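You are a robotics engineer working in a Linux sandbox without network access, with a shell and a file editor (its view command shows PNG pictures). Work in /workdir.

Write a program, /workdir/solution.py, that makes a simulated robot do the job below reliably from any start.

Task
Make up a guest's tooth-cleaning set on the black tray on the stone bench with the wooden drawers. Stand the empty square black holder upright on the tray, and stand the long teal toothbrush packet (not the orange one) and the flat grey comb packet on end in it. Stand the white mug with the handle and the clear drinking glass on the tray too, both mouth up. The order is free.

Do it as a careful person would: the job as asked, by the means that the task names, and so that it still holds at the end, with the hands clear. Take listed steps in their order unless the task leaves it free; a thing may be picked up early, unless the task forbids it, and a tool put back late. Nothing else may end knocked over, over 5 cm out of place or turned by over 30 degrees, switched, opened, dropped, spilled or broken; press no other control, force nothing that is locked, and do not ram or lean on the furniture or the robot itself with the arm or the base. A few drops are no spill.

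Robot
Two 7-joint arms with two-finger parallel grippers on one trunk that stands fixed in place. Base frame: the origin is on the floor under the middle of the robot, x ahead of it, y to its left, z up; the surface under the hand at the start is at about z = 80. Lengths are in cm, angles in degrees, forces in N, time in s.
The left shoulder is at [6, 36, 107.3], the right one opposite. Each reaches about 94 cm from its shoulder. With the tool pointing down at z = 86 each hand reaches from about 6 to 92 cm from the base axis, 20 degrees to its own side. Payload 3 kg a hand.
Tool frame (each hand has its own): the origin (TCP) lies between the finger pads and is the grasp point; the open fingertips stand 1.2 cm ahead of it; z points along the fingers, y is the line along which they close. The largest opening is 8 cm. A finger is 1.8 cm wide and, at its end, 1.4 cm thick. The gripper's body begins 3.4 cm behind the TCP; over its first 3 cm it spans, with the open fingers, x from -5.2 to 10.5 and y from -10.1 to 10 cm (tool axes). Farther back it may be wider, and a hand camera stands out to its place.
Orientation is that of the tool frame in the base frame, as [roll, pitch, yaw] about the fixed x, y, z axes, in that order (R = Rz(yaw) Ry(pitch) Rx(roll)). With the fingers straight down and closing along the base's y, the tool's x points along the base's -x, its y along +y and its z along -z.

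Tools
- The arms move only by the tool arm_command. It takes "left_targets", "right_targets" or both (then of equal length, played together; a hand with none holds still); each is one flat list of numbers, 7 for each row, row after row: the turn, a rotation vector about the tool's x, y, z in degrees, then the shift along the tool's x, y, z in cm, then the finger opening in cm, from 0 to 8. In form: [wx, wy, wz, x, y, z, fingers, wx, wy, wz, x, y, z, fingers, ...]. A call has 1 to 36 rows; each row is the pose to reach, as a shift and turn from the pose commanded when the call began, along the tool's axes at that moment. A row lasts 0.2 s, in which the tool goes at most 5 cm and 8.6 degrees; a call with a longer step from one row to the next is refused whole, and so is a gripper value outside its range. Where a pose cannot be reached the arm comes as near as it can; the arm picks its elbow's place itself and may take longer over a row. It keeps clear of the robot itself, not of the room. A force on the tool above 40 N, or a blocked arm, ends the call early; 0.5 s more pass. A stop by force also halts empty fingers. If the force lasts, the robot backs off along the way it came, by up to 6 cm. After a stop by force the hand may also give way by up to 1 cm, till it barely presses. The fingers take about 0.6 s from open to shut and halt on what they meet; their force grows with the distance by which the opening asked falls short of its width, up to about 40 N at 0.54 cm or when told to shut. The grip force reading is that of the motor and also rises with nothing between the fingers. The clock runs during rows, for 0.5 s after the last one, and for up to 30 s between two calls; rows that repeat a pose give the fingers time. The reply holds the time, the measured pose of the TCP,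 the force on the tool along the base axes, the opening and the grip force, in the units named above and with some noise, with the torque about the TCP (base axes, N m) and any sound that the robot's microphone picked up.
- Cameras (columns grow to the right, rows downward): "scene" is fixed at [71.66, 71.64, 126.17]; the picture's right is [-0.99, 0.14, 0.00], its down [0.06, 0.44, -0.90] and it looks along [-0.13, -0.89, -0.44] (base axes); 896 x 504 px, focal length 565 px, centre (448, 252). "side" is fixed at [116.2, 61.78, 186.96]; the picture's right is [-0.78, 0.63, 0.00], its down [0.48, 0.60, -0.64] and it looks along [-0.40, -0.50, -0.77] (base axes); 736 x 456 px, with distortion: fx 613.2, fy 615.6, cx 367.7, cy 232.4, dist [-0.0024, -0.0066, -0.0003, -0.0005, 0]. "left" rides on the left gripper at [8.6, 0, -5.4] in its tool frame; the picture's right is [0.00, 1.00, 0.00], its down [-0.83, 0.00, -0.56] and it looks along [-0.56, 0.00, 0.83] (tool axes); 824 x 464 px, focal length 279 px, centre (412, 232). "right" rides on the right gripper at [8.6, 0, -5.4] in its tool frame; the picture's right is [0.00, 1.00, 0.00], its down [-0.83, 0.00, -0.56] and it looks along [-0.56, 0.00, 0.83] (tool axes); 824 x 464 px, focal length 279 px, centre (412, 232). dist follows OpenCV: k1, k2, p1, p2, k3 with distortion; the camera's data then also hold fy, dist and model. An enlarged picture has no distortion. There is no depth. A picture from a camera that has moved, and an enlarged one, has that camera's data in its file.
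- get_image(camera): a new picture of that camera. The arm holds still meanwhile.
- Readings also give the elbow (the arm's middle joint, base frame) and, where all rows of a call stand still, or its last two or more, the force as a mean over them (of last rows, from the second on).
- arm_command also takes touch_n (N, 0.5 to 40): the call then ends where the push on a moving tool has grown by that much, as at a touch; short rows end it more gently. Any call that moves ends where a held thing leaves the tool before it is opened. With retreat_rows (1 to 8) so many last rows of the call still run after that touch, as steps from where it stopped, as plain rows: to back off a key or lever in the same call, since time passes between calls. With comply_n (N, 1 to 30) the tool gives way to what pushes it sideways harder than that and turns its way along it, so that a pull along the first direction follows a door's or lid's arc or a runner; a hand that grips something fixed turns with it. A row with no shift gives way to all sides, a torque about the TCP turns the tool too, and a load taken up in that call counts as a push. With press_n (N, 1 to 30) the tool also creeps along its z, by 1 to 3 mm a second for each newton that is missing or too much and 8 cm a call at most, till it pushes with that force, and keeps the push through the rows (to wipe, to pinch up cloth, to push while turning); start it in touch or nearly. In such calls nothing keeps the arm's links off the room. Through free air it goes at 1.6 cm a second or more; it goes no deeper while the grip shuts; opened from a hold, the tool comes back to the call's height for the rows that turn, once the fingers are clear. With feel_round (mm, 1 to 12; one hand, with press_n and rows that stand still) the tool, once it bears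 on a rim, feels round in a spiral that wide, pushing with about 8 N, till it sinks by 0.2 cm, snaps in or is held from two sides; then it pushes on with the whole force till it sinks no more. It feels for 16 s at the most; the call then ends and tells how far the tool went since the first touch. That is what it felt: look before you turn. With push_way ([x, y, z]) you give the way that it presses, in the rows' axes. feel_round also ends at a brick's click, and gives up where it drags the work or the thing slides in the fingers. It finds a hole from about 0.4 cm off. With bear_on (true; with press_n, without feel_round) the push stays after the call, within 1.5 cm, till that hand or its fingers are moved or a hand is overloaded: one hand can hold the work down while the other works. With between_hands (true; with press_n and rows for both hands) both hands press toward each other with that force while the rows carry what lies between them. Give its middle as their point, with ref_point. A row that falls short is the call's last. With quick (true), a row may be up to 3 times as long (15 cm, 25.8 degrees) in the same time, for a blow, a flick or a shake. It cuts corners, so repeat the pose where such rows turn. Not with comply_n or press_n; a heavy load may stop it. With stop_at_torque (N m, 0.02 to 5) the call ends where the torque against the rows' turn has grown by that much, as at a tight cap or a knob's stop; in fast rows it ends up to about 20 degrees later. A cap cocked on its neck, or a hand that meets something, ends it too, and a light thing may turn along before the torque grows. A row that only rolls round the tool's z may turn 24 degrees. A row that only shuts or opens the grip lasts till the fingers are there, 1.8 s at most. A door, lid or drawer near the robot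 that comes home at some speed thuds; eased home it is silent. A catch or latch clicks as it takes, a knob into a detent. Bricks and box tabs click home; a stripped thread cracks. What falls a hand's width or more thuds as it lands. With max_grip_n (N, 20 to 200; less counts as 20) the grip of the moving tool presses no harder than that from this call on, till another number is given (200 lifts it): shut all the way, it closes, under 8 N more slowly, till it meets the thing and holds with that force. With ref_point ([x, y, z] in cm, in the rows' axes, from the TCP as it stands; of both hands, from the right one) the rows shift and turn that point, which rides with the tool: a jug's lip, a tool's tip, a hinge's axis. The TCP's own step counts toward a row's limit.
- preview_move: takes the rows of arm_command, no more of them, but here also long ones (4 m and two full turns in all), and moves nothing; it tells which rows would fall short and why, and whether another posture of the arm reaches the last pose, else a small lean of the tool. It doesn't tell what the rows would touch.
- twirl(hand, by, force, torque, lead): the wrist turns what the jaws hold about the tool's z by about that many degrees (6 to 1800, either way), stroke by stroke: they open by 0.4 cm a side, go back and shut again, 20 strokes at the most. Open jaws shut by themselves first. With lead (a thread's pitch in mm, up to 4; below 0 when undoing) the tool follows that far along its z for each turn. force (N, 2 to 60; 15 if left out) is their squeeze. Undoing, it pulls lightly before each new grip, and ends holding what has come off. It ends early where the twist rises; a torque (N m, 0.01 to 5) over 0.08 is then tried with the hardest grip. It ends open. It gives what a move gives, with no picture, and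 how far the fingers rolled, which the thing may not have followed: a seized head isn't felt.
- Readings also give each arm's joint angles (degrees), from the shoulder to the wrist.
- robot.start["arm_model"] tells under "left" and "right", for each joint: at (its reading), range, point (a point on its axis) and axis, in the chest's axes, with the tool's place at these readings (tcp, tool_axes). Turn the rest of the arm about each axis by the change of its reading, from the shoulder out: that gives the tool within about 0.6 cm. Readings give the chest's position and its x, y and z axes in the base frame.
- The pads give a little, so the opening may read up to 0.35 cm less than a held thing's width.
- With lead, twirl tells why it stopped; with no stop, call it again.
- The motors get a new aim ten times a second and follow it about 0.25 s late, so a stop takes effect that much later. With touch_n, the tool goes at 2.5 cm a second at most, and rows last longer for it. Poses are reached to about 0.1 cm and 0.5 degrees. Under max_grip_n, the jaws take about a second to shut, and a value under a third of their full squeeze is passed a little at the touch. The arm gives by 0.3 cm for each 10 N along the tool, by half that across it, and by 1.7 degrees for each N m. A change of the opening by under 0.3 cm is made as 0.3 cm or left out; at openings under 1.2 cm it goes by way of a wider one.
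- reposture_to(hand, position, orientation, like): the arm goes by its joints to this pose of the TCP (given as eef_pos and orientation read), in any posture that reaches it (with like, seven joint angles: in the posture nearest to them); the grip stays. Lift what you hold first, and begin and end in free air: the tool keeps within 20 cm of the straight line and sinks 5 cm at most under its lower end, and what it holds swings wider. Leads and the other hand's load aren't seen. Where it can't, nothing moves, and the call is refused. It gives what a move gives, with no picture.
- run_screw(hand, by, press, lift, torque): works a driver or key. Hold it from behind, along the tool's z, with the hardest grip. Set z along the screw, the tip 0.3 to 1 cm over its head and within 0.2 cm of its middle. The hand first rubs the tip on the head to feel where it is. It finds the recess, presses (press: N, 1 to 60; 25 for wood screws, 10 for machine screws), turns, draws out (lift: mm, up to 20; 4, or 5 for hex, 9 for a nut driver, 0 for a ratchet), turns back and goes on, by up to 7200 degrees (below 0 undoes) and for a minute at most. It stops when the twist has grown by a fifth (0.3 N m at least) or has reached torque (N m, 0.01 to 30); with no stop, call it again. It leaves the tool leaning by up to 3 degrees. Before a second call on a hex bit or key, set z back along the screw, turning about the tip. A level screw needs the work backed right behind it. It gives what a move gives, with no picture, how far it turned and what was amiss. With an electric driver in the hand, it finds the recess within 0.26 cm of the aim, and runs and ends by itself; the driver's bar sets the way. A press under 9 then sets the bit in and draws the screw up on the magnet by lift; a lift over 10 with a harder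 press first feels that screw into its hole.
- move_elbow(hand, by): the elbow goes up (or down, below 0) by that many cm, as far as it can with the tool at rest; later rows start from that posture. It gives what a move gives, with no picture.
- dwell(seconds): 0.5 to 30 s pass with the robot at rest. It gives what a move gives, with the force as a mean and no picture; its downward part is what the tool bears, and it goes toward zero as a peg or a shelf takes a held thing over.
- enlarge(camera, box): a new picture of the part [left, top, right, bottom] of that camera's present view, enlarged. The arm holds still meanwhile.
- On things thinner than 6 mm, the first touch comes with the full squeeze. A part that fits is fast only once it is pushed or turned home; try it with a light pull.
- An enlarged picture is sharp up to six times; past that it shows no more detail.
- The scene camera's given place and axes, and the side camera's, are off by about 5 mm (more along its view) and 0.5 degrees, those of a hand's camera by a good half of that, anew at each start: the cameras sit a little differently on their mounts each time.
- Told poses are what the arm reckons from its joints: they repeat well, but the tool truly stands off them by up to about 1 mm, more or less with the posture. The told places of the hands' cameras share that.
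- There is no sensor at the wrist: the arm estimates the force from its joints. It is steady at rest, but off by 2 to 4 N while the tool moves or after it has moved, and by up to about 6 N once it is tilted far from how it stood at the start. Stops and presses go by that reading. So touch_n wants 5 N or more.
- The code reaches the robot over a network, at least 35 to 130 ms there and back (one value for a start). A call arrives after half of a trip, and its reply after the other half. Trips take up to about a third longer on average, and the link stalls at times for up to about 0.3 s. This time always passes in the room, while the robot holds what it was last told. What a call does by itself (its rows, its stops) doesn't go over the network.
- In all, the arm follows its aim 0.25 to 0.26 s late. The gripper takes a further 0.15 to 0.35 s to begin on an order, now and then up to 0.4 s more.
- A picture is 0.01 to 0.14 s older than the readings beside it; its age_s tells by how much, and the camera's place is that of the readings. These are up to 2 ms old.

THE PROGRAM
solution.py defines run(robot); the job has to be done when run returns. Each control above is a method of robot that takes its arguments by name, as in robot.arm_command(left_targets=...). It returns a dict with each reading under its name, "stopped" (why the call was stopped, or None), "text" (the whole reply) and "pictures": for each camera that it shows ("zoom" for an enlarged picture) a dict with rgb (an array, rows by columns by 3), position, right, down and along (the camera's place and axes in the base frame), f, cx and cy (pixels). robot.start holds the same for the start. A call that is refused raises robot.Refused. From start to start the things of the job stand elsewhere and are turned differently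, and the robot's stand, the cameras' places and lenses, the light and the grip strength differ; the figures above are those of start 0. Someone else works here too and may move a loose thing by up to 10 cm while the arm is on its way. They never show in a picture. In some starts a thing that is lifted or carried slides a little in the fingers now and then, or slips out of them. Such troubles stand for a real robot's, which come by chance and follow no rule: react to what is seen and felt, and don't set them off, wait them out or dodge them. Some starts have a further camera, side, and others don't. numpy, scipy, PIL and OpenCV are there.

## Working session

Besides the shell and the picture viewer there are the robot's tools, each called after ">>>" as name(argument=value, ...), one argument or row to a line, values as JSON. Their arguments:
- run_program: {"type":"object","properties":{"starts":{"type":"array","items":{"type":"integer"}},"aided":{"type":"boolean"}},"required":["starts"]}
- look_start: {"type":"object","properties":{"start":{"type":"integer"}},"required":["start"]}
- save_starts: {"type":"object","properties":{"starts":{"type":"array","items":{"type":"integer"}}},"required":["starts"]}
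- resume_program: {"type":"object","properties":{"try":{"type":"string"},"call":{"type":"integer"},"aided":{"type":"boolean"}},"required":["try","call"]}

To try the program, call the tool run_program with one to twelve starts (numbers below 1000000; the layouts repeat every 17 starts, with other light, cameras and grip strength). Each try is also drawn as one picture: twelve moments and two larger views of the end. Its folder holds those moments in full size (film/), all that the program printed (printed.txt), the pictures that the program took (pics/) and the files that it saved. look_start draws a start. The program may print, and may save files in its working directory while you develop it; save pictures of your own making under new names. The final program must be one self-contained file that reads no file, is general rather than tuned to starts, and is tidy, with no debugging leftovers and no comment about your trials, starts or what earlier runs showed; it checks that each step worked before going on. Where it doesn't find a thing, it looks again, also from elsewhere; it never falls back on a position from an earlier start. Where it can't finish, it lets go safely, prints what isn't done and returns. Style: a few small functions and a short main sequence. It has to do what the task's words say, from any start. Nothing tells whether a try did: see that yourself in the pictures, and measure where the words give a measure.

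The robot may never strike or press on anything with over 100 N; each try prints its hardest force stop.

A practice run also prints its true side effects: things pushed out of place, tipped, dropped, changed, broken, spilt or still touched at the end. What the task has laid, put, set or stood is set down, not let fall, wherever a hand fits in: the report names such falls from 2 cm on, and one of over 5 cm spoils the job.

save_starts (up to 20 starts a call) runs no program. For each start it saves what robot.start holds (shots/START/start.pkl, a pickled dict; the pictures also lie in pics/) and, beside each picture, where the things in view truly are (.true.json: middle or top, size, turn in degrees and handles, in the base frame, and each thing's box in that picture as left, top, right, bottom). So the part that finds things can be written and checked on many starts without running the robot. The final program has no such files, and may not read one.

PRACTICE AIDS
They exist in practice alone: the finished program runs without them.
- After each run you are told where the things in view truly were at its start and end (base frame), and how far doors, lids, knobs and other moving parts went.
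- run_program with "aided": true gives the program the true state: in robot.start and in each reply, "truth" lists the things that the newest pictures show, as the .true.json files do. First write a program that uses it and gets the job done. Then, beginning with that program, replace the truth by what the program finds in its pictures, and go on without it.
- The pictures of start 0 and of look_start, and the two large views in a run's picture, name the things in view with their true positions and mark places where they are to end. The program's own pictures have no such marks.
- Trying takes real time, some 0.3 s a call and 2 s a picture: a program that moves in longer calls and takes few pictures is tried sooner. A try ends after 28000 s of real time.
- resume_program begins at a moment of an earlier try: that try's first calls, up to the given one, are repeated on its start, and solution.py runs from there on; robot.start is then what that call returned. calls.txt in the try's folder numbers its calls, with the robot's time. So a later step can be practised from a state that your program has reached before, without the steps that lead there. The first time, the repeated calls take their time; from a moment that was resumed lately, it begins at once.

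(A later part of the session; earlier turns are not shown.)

>>> run_program(
  starts=[0,1,2,4,5,6,7,8],
  aided=true,
)

```text
start 0: the program ran to its end; ended at 221 s after 169 calls; force stops 0; side effects: none; picture: runs/004_start0/film.png
truly, at the start (base frame, cm): amenity holder middle [81.0, 8.0, 84.8], turned 180.0 degrees; amenity tray top [76.3, -47.1, 80.3], turned -41.0 degrees; toothbrush packet middle [73.0, 24.0, 80.7], turned -90.0 degrees; spare amenity holder top [81.0, 8.0, 80.4], turned 180.0 degrees; comb packet middle [70.0, 16.0, 80.3], turned -90.0 degrees; tooth mug middle [80.4, -12.5, 84.7], turned 15.0 degrees; tumbler middle [62.8, -2.3, 84.6], turned 54.0 degrees; amenity tray middle [76.3, -47.1, 80.9], turned -41.0 degrees
truly, at the end (base frame, cm): amenity holder middle [79.2, -38.5, 85.2], turned -145.0 degrees; amenity tray top [76.3, -47.1, 80.3], turned -41.0 degrees; toothbrush packet middle [80.9, -41.1, 92.1], turned 35.0 degrees; spare amenity holder top [79.2, -38.5, 80.8], turned -145.0 degrees; comb packet middle [62.1, 17.8, 80.3], turned -8.0 degrees; tooth mug middle [69.3, -52.1, 85.1], turned -24.0 degrees; tumbler middle [79.1, -49.2, 85.0], turned 60.0 degrees
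truly, parts that move: comb drawer slides from 0 (shut) to 380 (open) mm: 0 at the start, 0 to 0 on the way, 0 at the end; cup drawer slides from 0 (shut) to 380 (open) mm: 0 at the start, 0 to 0 on the way, 0 at the end; spare soap pump slides from 0 (shut) to 13 (open) mm: -0 at the start, -0 to -0 on the way, -0 at the end; tissue drawer slides from 0 (shut) to 380 (open) mm: 0 at the start, 0 to 0 on the way, 0 at the end; dental kit drawer slides from 0 (shut) to 380 (open) mm: 0 at the start, 0 to 0 on the way, 0 at the end
09.5 comb c=[62.5, 19.7, 96.0] yaw=-5.0 tilt=26 z=[91.6, 100.5] rel=[-6.23 -0.04  2.54] w=3.48 F=[0.7, -1.6, -1.1]
[35.2, 64.9, 32.9, 28.9, -37.3, 101.9, -35.1]
  SHORT right [ 61.88  14.23  99.99  85.2  -14.7 ] [ 78.4 -37.3 108.  125.  -78. ] ['time_s: 210.5', 'right hand out of reach, approached as far as the arm can: row 1 (row 1: the arm is stretched; short by 0.7 cm and 6.0 degrees)', "right joints allow a turn about the tool's z of: [160.0, -170.0]"]
   t=210.5 comb c=[62.4, 19.6, 96.0] yaw=-5.0 tilt=27 z=[91.4, 100.5] rel=[-6.23 -0.07  2.49] w=3.48 F=[0.6, 1.1, 0.3]
   t=210.5 comb c=[62.4, 19.6, 96.0] yaw=-5.0 tilt=27 z=[91.4, 100.5] rel=[-6.23 -0.07  2.49] w=3.48 F=[0.6, 1.1, 0.3]
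[37.3, 67.1, 31.6, 23.9, -37.6, 104.1, -36.9]
   t=210.5 comb c=[62.4, 19.6, 96.0] yaw=-5.0 tilt=27 z=[91.4, 100.5] rel=[-6.23 -0.07  2.49] w=3.48 F=[0.6, 1.1, 0.3]
   t=210.5 comb c=[62.4, 19.6, 96.0] yaw=-5.0 tilt=27 z=[91.4, 100.5] rel=[-6.23 -0.07  2.49] w=3.48 F=[0.6, 1.1, 0.3]
   t=210.5 comb c=[62.3, 19.6, 95.9] yaw=-5.0 tilt=27 z=[91.3, 100.5] rel=[-6.25  0.03  2.59] w=3.48 F=[0.6, 1.1, 0.3]
   t=211.9 comb c=[62.1, 17.8, 80.3] yaw=-8.0 tilt=0 z=[80.0, 80.6] rel=[-8.47  0.03 18.14] w=5.16 F=[1.6, 0.4, -1.2]
  SHORT right [ 61.71  14.26 100.73  85.15 -14.7 ] [ 59.   15.8 109.   85.2 -14.8] ['time_s: 213.1', 'right hand out of reach, approached as far as the arm can: row 1 (row 1: the arm is stretched; short by 0.9 cm and 0.0 degrees)', "right joints allow a turn about the tool's z of: [160.0, -170.0]"]
   t=213.1 comb c=[62.1, 17.8, 80.3] yaw=-8.0 tilt=0 z=[80.0, 80.6] rel=[-8.63 -0.02 18.86] w=5.16 F=[0.7, -2.8, -0.7]
   t=218.5 comb c=[62.1, 17.8, 80.3] yaw=-8.0 tilt=0 z=[80.0, 80.6] rel=[-12.1   37.89  29.32] w=5.16 F=[0.9, -0.5, 0.1]
   t=220.6 holder c=[79.2, -38.5, 85.2] yaw=-145.0 tilt=0 z=[80.4, 90.1] rel=[-29.46  -8.61  28.15] w=5.16 F=[2.5, 0.5, -1.1]
   t=220.6 brush c=[80.9, -41.1, 92.1] yaw=35.0 tilt=81 z=[80.7, 103.4] rel=[-29.32 -11.18  21.03] w=5.16 F=[2.5, 0.5, -1.1]
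   t=220.6 comb c=[62.1, 17.8, 80.3] yaw=-8.0 tilt=0 z=[80.0, 80.6] rel=[-14.29  47.67  37.55] w=5.16 F=[2.5, 0.5, -1.1]
   t=220.6 mug c=[69.3, -52.1, 85.1] yaw=-24.0 tilt=0 z=[80.4, 89.9] rel=[-19.89 -22.21  30.73] w=5.16 F=[2.5, 0.5, -1.1]
   t=220.6 glass c=[79.1, -49.2, 85.0] yaw=60.0 tilt=0 z=[80.4, 89.6] rel=[-29.39 -19.32  28.32] w=5.16 F=[2.5, 0.5, -1.1]
   t=220.6 tray c=[76.3, -47.1, 80.9] yaw=-41.0 tilt=0 z=[80.0, 81.8] rel=[-27.74 -17.24  33.01] w=5.16 F=[2.5, 0.5, -1.1]

start 1: the program crashed; ended at 53 s after 37 calls; force stops 0; side effects: none; picture: runs/004_start1/film.png
truly, at the start (base frame, cm): amenity holder middle [76.0, 13.0, 84.8], turned 180.0 degrees; amenity tray top [74.3, -38.3, 80.3], turned -68.0 degrees; toothbrush packet middle [68.0, 29.0, 80.7], turned -90.0 degrees; spare amenity holder top [76.0, 13.0, 80.4], turned 180.0 degrees; comb packet middle [65.0, 21.0, 80.3], turned -90.0 degrees; tooth mug middle [71.6, -9.6, 84.7], turned 4.0 degrees; tumbler middle [61.2, 7.0, 84.6], turned -151.0 degrees; amenity tray middle [74.3, -38.3, 80.9], turned -68.0 degrees
truly, at the end (base frame, cm): amenity holder middle [83.1, 12.8, 84.8], turned -180.0 degrees; amenity tray top [74.3, -38.3, 80.3], turned -68.0 degrees; toothbrush packet middle [68.0, 29.0, 80.7], turned -90.0 degrees; spare amenity holder top [83.1, 12.8, 80.4], turned -180.0 degrees; comb packet middle [65.0, 21.0, 80.3], turned -90.0 degrees; tooth mug middle [66.1, -39.5, 85.1], turned -55.0 degrees; tumbler middle [75.8, -41.4, 85.0], turned -150.0 degrees; green-banded cup's bag middle [90.0, -1.0, 84.8]; green-banded cup middle [90.0, -1.0, 84.2], turned 100.0 degrees; toothbrush packet middle [94.0, 22.0, 80.7], turned -88.0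 degrees; cup drawer middle [73.6, 8.0, 66.5], slid to 0.0 (shut 0.0, open 38.0); blue-banded cup middle [89.0, -13.0, 84.2], turned 30.0 degrees; blue-banded cup's bag middle [89.0, -13.1, 84.8]; pump collar middle [104.0, 14.0, 88.5], turned -85.0 degrees; spare soap pump middle [103.5, 14.1, 98.4], slid to -0.0 (shut 0.0, open 1.3); hand wash bottle middle [104.0, 14.0, 87.5], turned -85.0 degrees
truly, parts that move: comb drawer slides from 0 (shut) to 380 (open) mm: 0 at the start, 0 to 0 on the way, 0 at the end; cup drawer slides from 0 (shut) to 380 (open) mm: 0 at the start, 0 to 0 on the way, 0 at the end; spare soap pump slides from 0 (shut) to 13 (open) mm: -0 at the start, -0 to -0 on the way, -0 at the end
l=[-1.69 -3.53 15.6 ] w=2.62 F=[-0.8, -3.1, -1.1]
glass
  plan glass right 5.98 [61.3 10.7 87.8 -1.   0. ] [  75.7  -41.7 -150. ]
   t=33.6 glass c=[61.2, 7.0, 84.6] yaw=-151.0 tilt=0 z=[80.0, 89.2] rel=[-0.01 -3.68  3.22] w=3.04 F=[0.0, -1.8, -0.3]
   t=34.8 glass c=[61.2, 6.9, 84.7] yaw=-151.0 tilt=1 z=[80.0, 89.4] rel=[-0.   -3.66  3.34] w=0.42 F=[-1.1, -2.8, 1.1]
  route glass 2.8 139 [[61.2, 7.0, -151.0], [68.4, -18.2, -149.9], [73.4, -32.1, -150.3], [75.7, -41.7, -150.0]]
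   t=36.7 glass c=[61.2, 7.2, 86.9] yaw=-151.0 tilt=4 z=[82.0, 91.9] rel=[ 0.   -3.6   3.44] w=0.38 F=[-1.6, -2.7, -2.0]
   t=41.6 glass c=[75.8, -41.6, 87.0] yaw=-150.0 tilt=3 z=[82.1, 92.0] rel=[-0.   -3.51  3.48] w=0.38 F=[-1.6, -2.8, -2.2]
  stop right [ 75.75 -37.99  88.49  -0.1   -0.  ] stopped in row 11 (right hand): the force on the tool changed by as much as was asked; the commanded pose now lies on the row's line, as far along as the tool got
   t=44.8 glass c=[75.7, -41.6, 85.1] yaw=-150.0 tilt=2 z=[80.3, 89.9] rel=[ 0.04 -3.56  3.44] w=0.38 F=[1.7, -2.9, -0.9]
   t=45.9 glass c=[75.8, -41.4, 85.0] yaw=-150.0 tilt=0 z=[80.4, 89.6] rel=[-0.01 -3.37  3.51] w=2.59 F=[0.1, -1.6, -0.2]
   t=48.2 glass c=[75.8, -41.4, 85.0] yaw=-150.0 tilt=0 z=[80.4, 89.6] rel=[-1.000e-02 -3.440e+00  1.549e+01] w=2.59 F=[0.7, -3.6, -0.5]
holder
  plan holder right 1.81 [76.   9.4 88.3  0.  20. ] [ 80.7 -31.9 125. ]
  MOVED holder [ 76.  13. 180.] [  83.1   12.8 -180. ] 52.9
Traceback (most recent call last):
  File "solution.py", line 339, in run
    if shift(R, name, lambda: best_pair(name, 'right', *wall_grasps(name, 'right'), goals(name)), 0.3): break
       ~~~~~^^^^^^^^^^^^^^^^^^^^^^^^^^^^^^^^^^^^^^^^^^^^^^^^^^^^^^^^^^^^^^^^^^^^^^^^^^^^^^^^^^^^^^^^^^
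  File "solution.py", line 217, in shift
    grasp, b = plan()
               ~~~~^^
  File "solution.py", line 339, in <lambda>
    if shift(R, name, lambda: best_pair(name, 'right', *wall_grasps(name, 'right'), goals(name)), 0.3): break
                              ~~~~~~~~~^^^^^^^^^^^^^^^^^^^^^^^^^^^^^^^^^^^^^^^^^^^^^^^^^^^^^^^^^
  File "solution.py", line 209, in best_pair
    i, j = np.unravel_index(total.argmax(), total.shape)
                            ~~~~~~~~~~~~^^
ValueError: attempt to get argmax of an empty sequence

start 2: the program ran to its end; ended at 206 s after 156 calls; force stops 0; side effects: tray was pushed out of place; picture: runs/004_start2/film.png
truly, at the start (base frame, cm): amenity holder middle [76.0, 3.0, 84.8], turned 180.0 degrees; amenity tray top [64.7, -28.7, 80.3], turned 84.0 degrees; toothbrush packet middle [68.0, 19.0, 80.7], turned -90.0 degrees; spare amenity holder top [76.0, 3.0, 80.4], turned 180.0 degrees; comb packet middle [65.0, 13.5, 80.3], turned 89.0 degrees; tooth mug middle [74.2, -9.0, 84.7], turned 180.0 degrees; tumbler middle [61.6, 0.4, 84.6], turned 72.0 degrees; amenity tray middle [64.7, -28.7, 80.9], turned 84.0 degrees; blue-banded cup's bag middle [89.0, -23.1, 84.8]; blue-banded cup middle [89.0, -23.0, 84.2], turned 30.0 degrees; comb drawer middle [73.6, -44.2, 66.5], slid to 0.0 (shut 0.0, open 38.0); shower cap packet middle [88.0, 25.5, 80.5]
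truly, at the end (base frame, cm): amenity holder middle [60.8, -43.8, 85.2], turned -145.0 degrees; amenity tray top [69.6, -44.1, 80.3], turned 111.0 degrees; toothbrush packet middle [61.9, 12.6, 80.7], turned 177.0 degrees; spare amenity holder top [60.8, -43.8, 80.8], turned -145.0 degrees; comb packet middle [62.1, -45.4, 88.6], turned 35.0 degrees; tooth mug middle [76.6, -39.1, 85.1], turned -83.0 degrees; tumbler middle [64.3, -31.0, 85.4], turned 73.0 degrees; amenity tray middle [69.6, -44.1, 80.9], turned 111.0 degrees
truly, parts that move: comb drawer slides from 0 (shut) to 380 (open) mm: 0 at the start, 0 to 0 on the way, 0 at the end; cup drawer slides from 0 (shut) to 380 (open) mm: 0 at the start, 0 to 0 on the way, 0 at the end; spare soap pump slides from 0 (shut) to 13 (open) mm: -0 at the start, -0 to -0 on the way, -0 at the end; dental kit drawer slides from 0 (shut) to 380 (open) mm: 0 at the start, 0 to 0 on the way, 0 at the end; tissue drawer slides from 0 (shut) to 380 (open) mm: 0 at the start, 0 to 0 on the way, 0 at the end
   t=161.6 comb c=[64.2, -4.0, 80.3] yaw=60.0 tilt=0 z=[80.0, 80.6] rel=[-6.500e-01  1.000e-02  1.281e+01] w=5.17 F=[0.9, -0.8, -1.9]
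   t=176.3 comb c=[64.2, -4.0, 80.3] yaw=60.0 tilt=0 z=[80.0, 80.6] rel=[-6.12  0.01  2.46] w=5.01 F=[-1.5, 1.2, 0.7]
   t=177.9 comb c=[64.2, -4.0, 80.3] yaw=60.0 tilt=0 z=[80.0, 80.6] rel=[-6.12  0.02  2.47] w=3.48 F=[-1.4, 1.3, 0.7]
   t=179.4 comb c=[64.2, -4.0, 80.3] yaw=60.0 tilt=0 z=[80.0, 80.6] rel=[-5.47 -0.1   5.53] w=3.48 F=[-1.2, -0.8, 0.2]
   t=183.5 comb c=[64.2, -4.0, 80.3] yaw=60.0 tilt=0 z=[80.0, 80.6] rel=[-20.5    2.79  -1.58] w=3.48 F=[-1.1, -3.1, -1.4]
[49.9, 40.1, -12.4, 88.3, -71.0, 81.7, -53.3]
  OTHER MOVED brush [ 57.9   5.2 251. ] [61.9 12.6] 267.0 180 187.4
   t=187.4 comb c=[60.5, -43.5, 101.5] yaw=35.0 tilt=90 z=[92.0, 111.1] rel=[-6.16 -0.    2.47] w=3.48 F=[-1.2, -2.8, -1.5]
   t=187.4 comb c=[60.5, -43.5, 101.5] yaw=35.0 tilt=90 z=[92.0, 111.1] rel=[-6.16 -0.    2.47] w=3.48 F=[-1.2, -2.8, -1.5]
[34.7, -6.2, -26.0, 140.4, -101.9, 65.1, -45.9]
   t=190.3 comb c=[60.7, -43.6, 96.5] yaw=35.0 tilt=90 z=[87.0, 106.0] rel=[-6.13  0.    2.42] w=3.48 F=[-0.8, -3.2, -1.4]
   t=194.4 comb c=[61.2, -44.3, 90.3] yaw=35.0 tilt=84 z=[80.8, 99.8] rel=[-6.09  0.    2.39] w=3.48 F=[-2.1, -4.1, 1.3]
   t=194.4 comb c=[61.2, -44.3, 90.3] yaw=35.0 tilt=84 z=[80.8, 99.8] rel=[-6.09  0.    2.39] w=3.48 F=[-2.1, -4.1, 1.3]
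   t=195.6 comb c=[62.1, -45.4, 88.6] yaw=35.0 tilt=55 z=[80.7, 96.6] rel=[-7.26 -0.11  4.28] w=5.17 F=[-2.1, -3.8, 0.2]
   t=197.9 comb c=[62.1, -45.4, 88.6] yaw=35.0 tilt=55 z=[80.7, 96.6] rel=[-16.48  -2.55  15.11] w=5.17 F=[-2.1, -3.6, -1.0]
   t=203.7 comb c=[62.1, -45.4, 88.6] yaw=35.0 tilt=55 z=[80.7, 96.6] rel=[-10.09 -25.32  21.57] w=5.17 F=[-1.8, -0.3, 0.4]
   t=205.8 holder c=[60.8, -43.8, 85.2] yaw=-145.0 tilt=0 z=[80.4, 90.1] rel=[-11.44 -13.96  32.9 ] w=5.17 F=[-0.6, 0.4, 0.2]
   t=205.8 brush c=[61.9, 12.6, 80.7] yaw=177.0 tilt=180 z=[80.0, 81.4] rel=[-14.12  42.41  37.15] w=5.17 F=[-0.6, 0.4, 0.2]
   t=205.8 comb c=[62.1, -45.4, 88.6] yaw=35.0 tilt=55 z=[80.7, 96.6] rel=[-11.82 -15.55  29.28] w=5.17 F=[-0.6, 0.4, 0.2]
   t=205.8 mug c=[76.6, -39.1, 85.1] yaw=-83.0 tilt=0 z=[80.4, 89.9] rel=[-26.79  -9.37  29.  ] w=5.17 F=[-0.6, 0.4, 0.2]
   t=205.8 glass c=[64.3, -31.0, 85.4] yaw=73.0 tilt=17 z=[79.4, 91.4] rel=[-14.88  -1.18  31.86] w=5.17 F=[-0.6, 0.4, 0.2]
   t=205.8 tray c=[69.6, -44.1, 80.9] yaw=111.0 tilt=0 z=[80.0, 81.8] rel=[-21.04 -14.34  34.83] w=5.17 F=[-0.6, 0.4, 0.2]

start 4: the program ran to its end; ended at 212 s after 155 calls; force stops 0; side effects: none; picture: runs/004_start4/film.png
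truly, at the start (base frame, cm): amenity holder middle [76.0, 13.0, 84.8], turned -180.0 degrees; amenity tray top [67.6, -31.9, 80.3], turned -81.0 degrees; toothbrush packet middle [68.0, 29.0, 80.7], turned -90.0 degrees; spare amenity holder top [76.0, 13.0, 80.4], turned -180.0 degrees; comb packet middle [65.0, 21.0, 80.3], turned -90.0 degrees; tooth mug middle [60.5, -5.5, 84.7], turned -118.0 degrees; tumbler middle [57.7, 8.5, 84.6], turned -38.0 degrees; amenity tray middle [67.6, -31.9, 80.9], turned -81.0 degrees
truly, at the end (base frame, cm): amenity holder middle [59.0, -29.7, 85.2], turned 125.0 degrees; amenity tray top [67.6, -31.9, 80.3], turned -81.0 degrees; toothbrush packet middle [60.9, -32.0, 90.0], turned 35.0 degrees; spare amenity holder top [59.0, -29.7, 80.8], turned 125.0 degrees; comb packet middle [57.5, 23.8, 80.3], turned -8.0 degrees; tooth mug middle [75.4, -28.5, 85.1], turned -94.0 degrees; tumbler middle [68.3, -35.2, 85.0], turned -46.0 degrees; amenity tray middle [67.6, -31.9, 80.9], turned -81.0 degrees
truly, parts that move: cup drawer slides from 0 (shut) to 380 (open) mm: 0 at the start, 0 to 0 on the way, 0 at the end; spare soap pump slides from 0 (shut) to 13 (open) mm: -0 at the start, -0 to -0 on the way, -0 at the end; comb drawer slides from 0 (shut) to 380 (open) mm: 0 at the start, 0 to 0 on the way, 0 at the end; dental kit drawer slides from 0 (shut) to 380 (open) mm: 0 at the start, 0 to 0 on the way, 0 at the end; tissue drawer slides from 0 (shut) to 380 (open) mm: 0 at the start, 0 to 0 on the way, 0 at the end
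198.4 comb c=[57.6, 24.7, 96.2] yaw=-8.0 tilt=25 z=[91.8, 100.5] rel=[-6.25  0.04  2.45] w=3.5 F=[-0.4, 0.6, 0.3]
[46.8, 62.4, 8.7, 29.4, -14.5, 99.8, -31.8]
  SHORT right [ 56.89  19.21  99.96  82.75 -13.6 ] [ 58.4 -28.9 108.  125.  -78. ] ['time_s: 199.5', 'right hand out of reach, approached as far as the arm can: row 1 (row 1: the arm is stretched; short by 0.6 cm and 6.0 degrees)', "right joints allow a turn about the tool's z of: [150.0, -180.0]"]
   t=199.5 comb c=[57.6, 24.7, 96.1] yaw=-7.0 tilt=26 z=[91.7, 100.5] rel=[-6.29  0.    2.45] w=3.5 F=[-0.8, 0.9, 0.6]
   t=199.5 comb c=[57.6, 24.7, 96.1] yaw=-7.0 tilt=26 z=[91.7, 100.5] rel=[-6.29  0.    2.45] w=3.5 F=[-0.8, 0.9, 0.6]
[47.1, 63.0, 8.4, 28.5, -14.8, 100.3, -32.3]
   t=199.5 comb c=[57.6, 24.7, 96.1] yaw=-7.0 tilt=26 z=[91.7, 100.5] rel=[-6.29  0.    2.45] w=3.5 F=[-0.8, 0.9, 0.6]
   t=199.5 comb c=[57.6, 24.7, 96.1] yaw=-7.0 tilt=26 z=[91.7, 100.5] rel=[-6.29  0.    2.45] w=3.5 F=[-0.8, 0.9, 0.6]
   t=199.5 comb c=[57.6, 24.7, 96.1] yaw=-7.0 tilt=26 z=[91.7, 100.5] rel=[-6.29  0.    2.45] w=3.5 F=[-0.8, 0.9, 0.6]
   t=201.4 comb c=[57.5, 23.8, 80.3] yaw=-8.0 tilt=0 z=[80.0, 80.6] rel=[-9.13  0.04 18.05] w=5.2 F=[-0.8, 0.9, 0.6]
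  SHORT right [ 56.8   19.16 100.65  82.77 -13.5 ] [ 54.   20.6 109.   82.7 -13.6] ['time_s: 202.4', 'right hand out of reach, approached as far as the arm can: row 1 (row 1: the arm is stretched; short by 0.8 cm and 0.0 degrees)', "right joints allow a turn about the tool's z of: [150.0, -180.0]"]
   t=202.4 comb c=[57.5, 23.8, 80.3] yaw=-8.0 tilt=0 z=[80.0, 80.6] rel=[-9.310e+00 -1.000e-02  1.869e+01] w=5.2 F=[0.4, 0.9, 1.1]
   t=209.7 comb c=[57.5, 23.8, 80.3] yaw=-8.0 tilt=0 z=[80.0, 80.6] rel=[-7.78 43.96 30.6 ] w=5.2 F=[-0.8, 1.5, -0.1]
   t=212.0 holder c=[59.0, -29.7, 85.2] yaw=125.0 tilt=0 z=[80.4, 90.1] rel=[-10.13   0.36  33.32] w=5.2 F=[-1.6, 0.2, -1.0]
   t=212.0 brush c=[60.9, -32.0, 90.0] yaw=35.0 tilt=53 z=[80.4, 99.6] rel=[-10.71  -1.95  28.2 ] w=5.2 F=[-1.6, 0.2, -1.0]
   t=212.0 comb c=[57.5, 23.8, 80.3] yaw=-8.0 tilt=0 z=[80.0, 80.6] rel=[-9.96 53.87 38.35] w=5.2 F=[-1.6, 0.2, -1.0]
   t=212.0 mug c=[75.4, -28.5, 85.1] yaw=-94.0 tilt=0 z=[80.4, 89.9] rel=[-25.99   1.55  29.14] w=5.2 F=[-1.6, 0.2, -1.0]
   t=212.0 glass c=[68.3, -35.2, 85.0] yaw=-46.0 tilt=0 z=[80.4, 89.6] rel=[-19.16  -5.15  31.1 ] w=5.2 F=[-1.6, 0.2, -1.0]
   t=212.0 tray c=[67.6, -31.9, 80.9] yaw=-81.0 tilt=0 z=[80.0, 81.8] rel=[-19.55  -1.84  35.24] w=5.2 F=[-1.6, 0.2, -1.0]

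start 5: the program ran to its end; ended at 203 s after 155 calls; force stops 0; side effects: none; picture: runs/004_start5/film.png
truly, at the start (base frame, cm): amenity holder middle [76.0, 3.0, 84.8], turned -180.0 degrees; amenity tray top [69.4, -55.9, 80.3], turned -73.0 degrees; toothbrush packet middle [68.0, 19.0, 80.7], turned -90.0 degrees; spare amenity holder top [76.0, 3.0, 80.4], turned -180.0 degrees; comb packet middle [65.0, 11.0, 80.3], turned -90.0 degrees; tooth mug middle [58.9, -19.0, 84.7], turned 168.0 degrees; tumbler middle [57.1, 2.1, 84.6], turned 111.0 degrees; amenity tray middle [69.4, -55.9, 80.9], turned -73.0 degrees; shower cap packet middle [88.0, 25.5, 80.5]
truly, at the end (base frame, cm): amenity holder middle [76.3, -50.1, 85.2], turned -145.0 degrees; amenity tray top [69.4, -55.9, 80.3], turned -73.0 degrees; toothbrush packet middle [60.7, 10.3, 80.7], turned 33.0 degrees; spare amenity holder top [76.3, -50.1, 80.8], turned -145.0 degrees; comb packet middle [77.4, -51.8, 88.6], turned -145.0 degrees; tooth mug middle [60.4, -56.7, 85.1], turned -89.0 degrees; tumbler middle [70.6, -59.1, 85.0], turned 104.0 degrees
truly, parts that move: comb drawer slides from 0 (shut) to 380 (open) mm: 0 at the start, 0 to 0 on the way, 0 at the end; cup drawer slides from 0 (shut) to 380 (open) mm: 0 at the start, 0 to 0 on the way, 0 at the end; dental kit drawer slides from 0 (shut) to 380 (open) mm: 0 at the start, 0 to 0 on the way, 0 at the end; spare soap pump slides from 0 (shut) to 13 (open) mm: -0 at the start, -0 to -0 on the way, -0 at the end; tissue drawer slides from 0 (shut) to 380 (open) mm: 0 at the start, 0 to 0 on the way, 0 at the end
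row 5: the arm is stretched; short by 0.5 cm and 2.0 degrees)', "right joints allow a turn about the tool's z of: [270.0, -60.0]"]
   t=173.3 comb c=[64.0, -2.0, 80.3] yaw=-90.0 tilt=0 z=[80.0, 80.6] rel=[-6.04 -0.01  2.49] w=5.02 F=[0.8, 0.1, -0.3]
   t=175.0 comb c=[64.0, -2.0, 80.3] yaw=-90.0 tilt=0 z=[80.0, 80.6] rel=[-6.03 -0.04  2.49] w=3.46 F=[1.6, 0.1, 0.0]
   t=176.1 comb c=[64.0, -2.0, 80.3] yaw=-90.0 tilt=0 z=[80.0, 80.6] rel=[-5.5  -0.02  5.42] w=3.46 F=[0.7, 0.2, -1.0]
   t=180.3 comb c=[64.0, -2.0, 80.3] yaw=-90.0 tilt=0 z=[80.0, 80.6] rel=[-20.16   5.33   0.38] w=3.46 F=[3.5, -2.6, -5.2]
[62.6, 50.5, -28.4, 76.6, -57.3, 79.3, -60.3]
  OTHER MOVED brush [ 59.    7.3 108. ] [60.7 10.3] 123.0 0 184.7
   t=184.7 comb c=[76.0, -49.9, 101.3] yaw=-145.0 tilt=90 z=[91.8, 110.8] rel=[-6.05  0.02  2.48] w=3.46 F=[4.0, -1.2, -4.6]
   t=184.7 comb c=[76.0, -49.9, 101.3] yaw=-145.0 tilt=90 z=[91.8, 110.8] rel=[-6.05  0.02  2.48] w=3.46 F=[4.0, -1.2, -4.6]
[41.6, 26.0, -49.8, 109.7, -91.8, 39.4, -49.4]
   t=187.4 comb c=[76.2, -50.0, 96.6] yaw=-145.0 tilt=90 z=[87.0, 106.1] rel=[-6.02 -0.04  2.53] w=3.46 F=[4.2, -2.3, -3.3]
   t=191.5 comb c=[76.8, -50.7, 90.3] yaw=-145.0 tilt=84 z=[80.8, 99.8] rel=[-6.08 -0.07  2.49] w=3.46 F=[3.3, -2.1, -4.3]
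   t=191.5 comb c=[76.8, -50.7, 90.3] yaw=-145.0 tilt=84 z=[80.8, 99.8] rel=[-6.08 -0.07  2.49] w=3.46 F=[3.3, -2.1, -4.3]
   t=192.6 comb c=[77.4, -51.8, 88.6] yaw=-145.0 tilt=55 z=[80.7, 96.6] rel=[-7.32  0.07  4.19] w=5.17 F=[3.3, -2.1, -4.1]
   t=194.9 comb c=[77.4, -51.8, 88.6] yaw=-145.0 tilt=55 z=[80.7, 96.6] rel=[-16.44  -2.29  15.06] w=5.17 F=[4.7, -2.5, -4.5]
   t=200.7 comb c=[77.4, -51.8, 88.6] yaw=-145.0 tilt=55 z=[80.7, 96.6] rel=[-24.93 -31.76  17.33] w=5.17 F=[1.7, -0.3, -1.1]
   t=202.8 holder c=[76.3, -50.1, 85.2] yaw=-145.0 tilt=0 z=[80.4, 90.1] rel=[-26.71 -20.05  28.98] w=5.17 F=[2.0, 0.3, 0.0]
   t=202.8 brush c=[60.7, 10.3, 80.7] yaw=33.0 tilt=0 z=[80.0, 81.4] rel=[-12.7   40.34  37.29] w=5.17 F=[2.0, 0.3, 0.0]
   t=202.8 comb c=[77.4, -51.8, 88.6] yaw=-145.0 tilt=55 z=[80.7, 96.6] rel=[-26.89 -21.75  25.41] w=5.17 F=[2.0, 0.3, 0.0]
   t=202.8 mug c=[60.4, -56.7, 85.1] yaw=-89.0 tilt=0 z=[80.4, 89.9] rel=[-11.39 -26.67  33.2 ] w=5.17 F=[2.0, 0.3, 0.0]
   t=202.8 glass c=[70.6, -59.1, 85.0] yaw=104.0 tilt=0 z=[80.4, 89.6] rel=[-21.27 -29.05  30.66] w=5.17 F=[2.0, 0.3, 0.0]
   t=202.8 tray c=[69.4, -55.9, 80.9] yaw=-73.0 tilt=0 z=[80.0, 81.8] rel=[-21.16 -25.85  34.93] w=5.17 F=[2.0, 0.3, 0.0]

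start 6: the program ran to its end; ended at 207 s after 153 calls; force stops 0; side effects: none; picture: runs/004_start6/film.png
truly, at the start (base frame, cm): amenity holder middle [76.0, 8.0, 84.8], turned -180.0 degrees; amenity tray top [71.2, -47.7, 80.3], turned -41.0 degrees; toothbrush packet middle [68.0, 24.0, 80.7], turned -90.0 degrees; spare amenity holder top [76.0, 8.0, 80.4], turned -180.0 degrees; comb packet middle [65.0, 16.0, 80.3], turned -90.0 degrees; tooth mug middle [74.2, -4.0, 84.7], turned 180.0 degrees; tumbler middle [61.2, 7.5, 84.6], turned 123.0 degrees; amenity tray middle [71.2, -47.7, 80.9], turned -41.0 degrees; blue-banded cup's bag middle [89.0, -18.0, 84.8]; blue-banded cup middle [89.0, -18.0, 84.2], turned 30.0 degrees; comb drawer middle [73.6, -39.1, 66.5], slid to 0.0 (shut 0.0, open 38.0); green-banded cup middle [90.0, -6.0, 84.2], turned 100.0 degrees; green-banded cup's bag middle [90.0, -5.9, 84.8]
truly, at the end (base frame, cm): amenity holder middle [74.1, -39.2, 85.2], turned 125.0 degrees; amenity tray top [71.2, -47.7, 80.3], turned -41.0 degrees; toothbrush packet middle [62.8, 29.7, 80.7], turned -33.0 degrees; spare amenity holder top [74.1, -39.2, 80.8], turned 125.0 degrees; comb packet middle [75.4, -40.8, 88.3], turned 35.0 degrees; tooth mug middle [74.3, -13.1, 84.7], turned -176.0 degrees; tumbler middle [74.1, -50.5, 85.0], turned 120.0 degrees
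truly, parts that move: comb drawer slides from 0 (shut) to 380 (open) mm: 0 at the start, 0 to 0 on the way, 0 at the end; cup drawer slides from 0 (shut) to 380 (open) mm: 0 at the start, 0 to 0 on the way, 0 at the end; spare soap pump slides from 0 (shut) to 13 (open) mm: -0 at the start, -0 to -0 on the way, -0 at the end; dental kit drawer slides from 0 (shut) to 380 (open) mm: 0 at the start, 0 to 0 on the way, 0 at the end; tissue drawer slides from 0 (shut) to 380 (open) mm: 0 at the start, 0 to 0 on the way, 0 at the end
 c=[64.9, 16.0, 83.1] yaw=-90.0 tilt=0 z=[82.8, 83.4] rel=[-1.41 15.96 -2.  ] w=5.17 F=[-0.6, -1.6, 1.8]
   t=163.5 comb c=[64.0, 0.0, 80.3] yaw=-90.0 tilt=0 z=[80.0, 80.6] rel=[-0.59 -0.02 12.87] w=5.17 F=[0.8, 0.4, -0.1]
   t=175.7 comb c=[64.0, 0.0, 80.3] yaw=-90.0 tilt=0 z=[80.0, 80.6] rel=[-6.2   0.02  2.44] w=5.0 F=[1.8, -1.2, 1.0]
   t=177.4 comb c=[64.0, 0.0, 80.3] yaw=-90.0 tilt=0 z=[80.0, 80.6] rel=[-6.21  0.03  2.42] w=3.47 F=[1.7, -1.3, 1.1]
   t=178.7 comb c=[64.1, 0.0, 83.4] yaw=-90.0 tilt=0 z=[83.0, 83.7] rel=[-6.25  0.01  2.43] w=3.47 F=[0.9, -0.6, -0.4]
   t=184.8 comb c=[58.0, -0.8, 93.5] yaw=35.0 tilt=90 z=[84.0, 103.0] rel=[-6.16  0.04  2.4 ] w=3.47 F=[1.4, 0.9, -1.4]
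[32.1, 38.1, 27.6, 94.3, -80.4, 107.1, -44.2]
   t=188.9 comb c=[74.3, -39.3, 101.4] yaw=35.0 tilt=90 z=[91.9, 110.9] rel=[-6.16  0.04  2.42] w=3.47 F=[0.6, 0.7, -2.2]
   t=188.9 comb c=[74.3, -39.3, 101.4] yaw=35.0 tilt=90 z=[91.9, 110.9] rel=[-6.16  0.04  2.42] w=3.47 F=[0.6, 0.7, -2.2]
[0.3, 16.6, 11.0, 112.8, -98.3, 65.6, -52.3]
   t=191.6 comb c=[74.2, -39.3, 96.5] yaw=35.0 tilt=90 z=[87.0, 106.0] rel=[-6.2   0.01  2.39] w=3.47 F=[2.4, -0.7, -0.1]
   t=195.8 comb c=[74.7, -40.1, 90.3] yaw=35.0 tilt=84 z=[80.8, 99.7] rel=[-6.13  0.02  2.43] w=3.47 F=[0.3, 0.2, 1.1]
   t=195.8 comb c=[74.7, -40.1, 90.3] yaw=35.0 tilt=84 z=[80.8, 99.7] rel=[-6.13  0.02  2.43] w=3.47 F=[0.3, 0.2, 1.1]
   t=197.0 comb c=[75.4, -40.8, 88.3] yaw=35.0 tilt=52 z=[80.7, 95.9] rel=[-7.72 -0.16  3.97] w=5.17 F=[0.1, 0.3, -0.2]
   t=199.4 comb c=[75.4, -40.8, 88.3] yaw=35.0 tilt=52 z=[80.7, 95.9] rel=[-16.84  -2.75  14.78] w=5.17 F=[2.2, -0.2, -0.1]
   t=205.2 comb c=[75.4, -40.8, 88.3] yaw=35.0 tilt=52 z=[80.7, 95.9] rel=[-23.11 -20.68  18.38] w=5.17 F=[1.2, -1.9, 0.1]
   t=207.2 holder c=[74.1, -39.2, 85.2] yaw=125.0 tilt=0 z=[80.4, 90.1] rel=[-24.44  -9.3   29.37] w=5.17 F=[0.4, -0.1, 0.6]
   t=207.2 brush c=[62.8, 29.7, 80.7] yaw=-33.0 tilt=0 z=[80.0, 81.4] rel=[-14.69  59.56  37.  ] w=5.17 F=[0.4, -0.1, 0.6]
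   t=207.2 comb c=[75.4, -40.8, 88.3] yaw=35.0 tilt=52 z=[80.7, 95.9] rel=[-24.89 -10.89  26.03] w=5.17 F=[0.4, -0.1, 0.6]
   t=207.2 mug c=[74.3, -13.1, 84.7] yaw=-176.0 tilt=0 z=[80.0, 89.5] rel=[-24.76  16.79  29.94] w=5.17 F=[0.4, -0.1, 0.6]
   t=207.2 glass c=[74.1, -50.5, 85.0] yaw=120.0 tilt=0 z=[80.4, 89.6] rel=[-24.49 -20.6   29.5 ] w=5.17 F=[0.4, -0.1, 0.6]
   t=207.2 tray c=[71.2, -47.7, 80.9] yaw=-41.0 tilt=0 z=[80.0, 81.8] rel=[-22.75 -17.83  34.23] w=5.17 F=[0.4, -0.1, 0.6]

start 7: the program ran to its end; ended at 211 s after 155 calls; force stops 0; side effects: tray was pushed out of place; picture: runs/004_start7/film.png
truly, at the start (base frame, cm): amenity holder middle [76.0, 13.0, 84.8], turned 180.0 degrees; amenity tray top [65.2, -23.1, 80.3], turned 158.0 degrees; toothbrush packet middle [68.0, 29.0, 80.7], turned -90.0 degrees; comb packet middle [65.0, 21.0, 80.3], turned -90.0 degrees; tooth mug middle [74.2, 1.0, 84.7], turned 180.0 degrees; tumbler middle [58.2, 5.2, 84.6], turned 73.0 degrees; amenity tray middle [65.2, -23.1, 80.9], turned 158.0 degrees; blue-banded cup's bag middle [89.0, -13.1, 84.8]; blue-banded cup middle [89.0, -13.0, 84.2], turned 30.0 degrees
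truly, at the end (base frame, cm): amenity holder middle [65.1, -14.3, 84.8], turned 125.0 degrees; amenity tray top [62.9, -41.8, 80.3], turned 156.0 degrees; toothbrush packet middle [67.2, -16.8, 91.8], turned 35.0 degrees; spare amenity holder top [65.1, -14.3, 80.4], turned 125.0 degrees; comb packet middle [56.5, 21.2, 80.3], turned -17.0 degrees; tooth mug middle [57.6, -46.8, 85.1], turned -38.0 degrees; tumbler middle [68.5, -23.9, 84.6], turned 77.0 degrees; amenity tray middle [62.9, -41.8, 80.9], turned 156.0 degrees
truly, parts that move: comb drawer slides from 0 (shut) to 380 (open) mm: 0 at the start, 0 to 0 on the way, 0 at the end; cup drawer slides from 0 (shut) to 380 (open) mm: 0 at the start, 0 to 0 on the way, 0 at the end; spare soap pump slides from 0 (shut) to 13 (open) mm: -0 at the start, -0 to -0 on the way, -0 at the end; dental kit drawer slides from 0 (shut) to 380 (open) mm: 0 at the start, 0 to 0 on the way, 0 at the end; tissue drawer slides from 0 (shut) to 380 (open) mm: 0 at the start, 0 to 0 on the way, 0 at the end
 comb c=[56.4, 23.5, 95.8] yaw=-3.0 tilt=30 z=[90.8, 100.8] rel=[-6.11 -0.06  2.44] w=3.48 F=[0.7, -0.5, -0.6]
[44.5, 65.8, 24.5, 24.8, -32.1, 106.3, -33.7]
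  SHORT right [ 56.05  18.33  99.97  86.96 -18.3 ] [ 64.5 -13.5 108.  125.  -78. ] ['time_s: 198.4', 'right hand out of reach, approached as far as the arm can: row 1 (row 1: the arm is stretched; short by 0.7 cm and 6.0 degrees)', "right joints allow a turn about the tool's z of: [160.0, -170.0]"]
   t=198.4 comb c=[56.4, 23.4, 95.7] yaw=-3.0 tilt=30 z=[90.6, 100.8] rel=[-6.17 -0.07  2.46] w=3.48 F=[0.5, 0.2, -0.7]
   t=198.4 comb c=[56.3, 23.4, 95.8] yaw=-3.0 tilt=30 z=[90.7, 100.8] rel=[-6.13  0.03  2.37] w=3.48 F=[0.5, 0.2, -0.7]
[46.2, 62.8, 15.0, 29.2, -23.8, 103.9, -34.7]
   t=198.4 comb c=[56.3, 23.4, 95.8] yaw=-3.0 tilt=30 z=[90.7, 100.8] rel=[-6.13  0.03  2.37] w=3.48 F=[0.5, 0.2, -0.7]
   t=198.4 comb c=[56.3, 23.4, 95.8] yaw=-3.0 tilt=30 z=[90.7, 100.8] rel=[-6.13  0.03  2.37] w=3.48 F=[0.5, 0.2, -0.7]
   t=198.4 comb c=[56.3, 23.4, 95.8] yaw=-3.0 tilt=30 z=[90.7, 100.8] rel=[-6.13  0.03  2.37] w=3.48 F=[0.5, 0.2, -0.7]
   t=200.3 comb c=[56.5, 21.2, 80.3] yaw=-17.0 tilt=0 z=[80.0, 80.6] rel=[-8.9  -0.21 17.82] w=5.17 F=[0.8, -0.4, -1.2]
  SHORT right [ 55.96  18.4  100.24  86.99 -18.2 ] [ 53.1  20.2 109.   87.  -18.3] ['time_s: 201.1', 'right hand out of reach, approached as far as the arm can: row 1 (row 1: the arm is stretched; short by 1.3 cm and 0.0 degrees)', "right joints allow a turn about the tool's z of: [160.0, -170.0]"]
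   t=201.1 comb c=[56.5, 21.2, 80.3] yaw=-17.0 tilt=0 z=[80.0, 80.6] rel=[-8.91 -0.29 18.06] w=5.17 F=[0.3, -0.9, -1.6]
   t=208.5 comb c=[56.5, 21.2, 80.3] yaw=-17.0 tilt=0 z=[80.0, 80.6] rel=[-6.77 41.2  31.13] w=5.17 F=[-0.1, 1.2, -1.1]
   t=210.5 holder c=[65.1, -14.3, 84.8] yaw=125.0 tilt=0 z=[80.0, 89.7] rel=[-16.01  15.65  32.21] w=5.17 F=[0.0, 0.3, -1.6]
   t=210.5 brush c=[67.2, -16.8, 91.8] yaw=35.0 tilt=87 z=[80.4, 103.2] rel=[-16.22  13.17  24.89] w=5.17 F=[0.0, 0.3, -1.6]
   t=210.5 comb c=[56.5, 21.2, 80.3] yaw=-17.0 tilt=0 z=[80.0, 80.6] rel=[-8.86 51.12 38.9 ] w=5.17 F=[0.0, 0.3, -1.6]
   t=210.5 mug c=[57.6, -46.8, 85.1] yaw=-38.0 tilt=0 z=[80.4, 89.9] rel=[ -8.69 -16.86  33.75] w=5.17 F=[0.0, 0.3, -1.6]
   t=210.5 glass c=[68.5, -23.9, 84.6] yaw=77.0 tilt=0 z=[80.0, 89.2] rel=[-19.34   6.05  31.49] w=5.17 F=[0.0, 0.3, -1.6]
   t=210.5 tray c=[62.9, -41.8, 80.9] yaw=156.0 tilt=0 z=[80.0, 81.8] rel=[-14.89 -11.87  36.45] w=5.17 F=[0.0, 0.3, -1.6]

start 8: the program ran to its end; ended at 197 s after 153 calls; force stops 0; side effects: none; picture: runs/004_start8/film.png
truly, at the start (base frame, cm): amenity holder middle [76.0, 8.0, 84.8], turned 180.0 degrees; amenity tray top [65.2, -30.9, 80.3], turned -22.0 degrees; toothbrush packet middle [68.0, 24.0, 80.7], turned -90.0 degrees; spare amenity holder top [76.0, 8.0, 80.4], turned 180.0 degrees; comb packet middle [65.0, 16.0, 80.3], turned -90.0 degrees; tooth mug middle [74.2, -4.0, 84.7], turned 180.0 degrees; tumbler middle [62.2, 3.7, 84.6], turned 13.0 degrees; amenity tray middle [65.2, -30.9, 80.9], turned -22.0 degrees; shower cap packet middle [88.0, 30.5, 80.5]; toothbrush packet middle [94.0, 17.0, 80.7], turned -88.0 degrees; cup drawer middle [73.6, 3.0, 66.5], slid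 to 0.0 (shut 0.0, open 38.0); dental kit drawer middle [73.6, 45.1, 66.5], slid to 0.0 (shut 0.0, open 38.0)
truly, at the end (base frame, cm): amenity holder middle [65.1, -21.8, 85.2], turned 125.0 degrees; amenity tray top [65.2, -30.9, 80.3], turned -22.0 degrees; toothbrush packet middle [62.3, 30.3, 80.7], turned -30.0 degrees; spare amenity holder top [65.1, -21.8, 80.8], turned 125.0 degrees; comb packet middle [66.2, -23.5, 88.3], turned 35.0 degrees; tooth mug middle [60.0, -38.4, 85.1], turned -39.0 degrees; tumbler middle [68.7, -32.0, 85.0], turned 16.0 degrees; amenity tray middle [65.2, -30.9, 80.9], turned -22.0 degrees
truly, parts that move: cup drawer slides from 0 (shut) to 380 (open) mm: 0 at the start, 0 to 0 on the way, 0 at the end; dental kit drawer slides from 0 (shut) to 380 (open) mm: 0 at the start, 0 to 0 on the way, 0 at the end; comb drawer slides from 0 (shut) to 380 (open) mm: 0 at the start, 0 to 0 on the way, 0 at the end; spare soap pump slides from 0 (shut) to 13 (open) mm: -0 at the start, -0 to -0 on the way, -0 at the end; tissue drawer slides from 0 (shut) to 380 (open) mm: 0 at the start, 0 to 0 on the way, 0 at the end
6.0, 83.1] yaw=-90.0 tilt=0 z=[82.8, 83.5] rel=[-1.49 18.14 -1.91] w=5.18 F=[-0.4, -2.3, 1.5]
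   t=155.2 comb c=[65.0, 16.0, 83.1] yaw=-90.0 tilt=0 z=[82.8, 83.5] rel=[-1.52 17.99  9.95] w=5.18 F=[0.9, 0.7, -0.8]
   t=166.8 comb c=[64.0, -2.1, 80.3] yaw=-90.0 tilt=0 z=[80.0, 80.6] rel=[-6.13 -0.05  2.49] w=5.0 F=[0.0, -0.3, -0.5]
   t=168.5 comb c=[64.1, -2.1, 80.3] yaw=-90.0 tilt=0 z=[80.0, 80.6] rel=[-6.19 -0.    2.54] w=3.49 F=[0.1, -0.1, -0.6]
   t=169.7 comb c=[64.1, -2.1, 83.2] yaw=-90.0 tilt=1 z=[82.8, 83.6] rel=[-6.21  0.04  2.5 ] w=3.49 F=[0.1, -0.2, -0.8]
   t=175.6 comb c=[58.1, -3.1, 93.4] yaw=35.0 tilt=90 z=[83.9, 102.9] rel=[-6.2  -0.01  2.49] w=3.49 F=[-0.3, -0.7, 1.1]
[29.9, 35.0, 27.6, 99.4, -80.2, 104.7, -43.1]
   t=178.3 comb c=[65.3, -22.0, 101.4] yaw=35.0 tilt=90 z=[91.9, 110.9] rel=[-6.17  0.01  2.56] w=3.49 F=[-1.6, 0.1, 0.5]
   t=178.3 comb c=[65.3, -22.0, 101.4] yaw=35.0 tilt=90 z=[91.9, 110.9] rel=[-6.17  0.01  2.56] w=3.49 F=[-1.6, 0.1, 0.5]
[14.1, 13.8, 19.8, 117.1, -85.4, 83.8, -50.3]
   t=181.0 comb c=[65.2, -22.0, 96.4] yaw=35.0 tilt=90 z=[86.9, 105.9] rel=[-6.16  0.08  2.55] w=3.49 F=[-0.5, -3.4, 1.7]
   t=185.1 comb c=[65.2, -22.0, 96.4] yaw=35.0 tilt=90 z=[86.9, 105.9] rel=[-0.63  0.01 -0.35] w=3.49 F=[0.3, -1.1, 2.8]
   t=185.1 comb c=[65.2, -22.0, 96.4] yaw=35.0 tilt=90 z=[86.9, 105.9] rel=[-0.63  0.01 -0.35] w=3.49 F=[0.3, -1.1, 2.8]
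   t=186.2 comb c=[65.2, -22.0, 96.4] yaw=35.0 tilt=90 z=[86.9, 105.9] rel=[-0.52  0.01 -0.37] w=5.18 F=[0.5, -1.1, 1.9]
   t=188.6 comb c=[66.2, -23.5, 88.3] yaw=35.0 tilt=52 z=[80.7, 95.9] rel=[-17.08  -2.39  14.67] w=5.18 F=[0.5, -2.7, 0.2]
   t=194.4 comb c=[66.2, -23.5, 88.3] yaw=35.0 tilt=52 z=[80.7, 95.9] rel=[-14.1   -3.5   20.69] w=5.18 F=[0.0, -0.5, -0.1]
   t=196.5 holder c=[65.1, -21.8, 85.2] yaw=125.0 tilt=0 z=[80.4, 90.1] rel=[-15.89   8.15  31.78] w=5.18 F=[0.4, 0.0, -0.5]
   t=196.5 brush c=[62.3, 30.3, 80.7] yaw=-30.0 tilt=0 z=[80.0, 81.4] rel=[-14.44  60.25  36.92] w=5.18 F=[0.4, 0.0, -0.5]
   t=196.5 comb c=[66.2, -23.5, 88.3] yaw=35.0 tilt=52 z=[80.7, 95.9] rel=[-16.15   6.46  28.5 ] w=5.18 F=[0.4, 0.0, -0.5]
   t=196.5 mug c=[60.0, -38.4, 85.1] yaw=-39.0 tilt=0 z=[80.4, 89.9] rel=[-10.96  -8.44  33.18] w=5.18 F=[0.4, 0.0, -0.5]
   t=196.5 glass c=[68.7, -32.0, 85.0] yaw=16.0 tilt=0 z=[80.4, 89.6] rel=[-19.4   -2.05  31.03] w=5.18 F=[0.4, 0.0, -0.5]
   t=196.5 tray c=[65.2, -30.9, 80.9] yaw=-22.0 tilt=0 z=[80.0, 81.8] rel=[-17.08  -0.96  35.9 ] w=5.18 F=[0.4, 0.0, -0.5]
```

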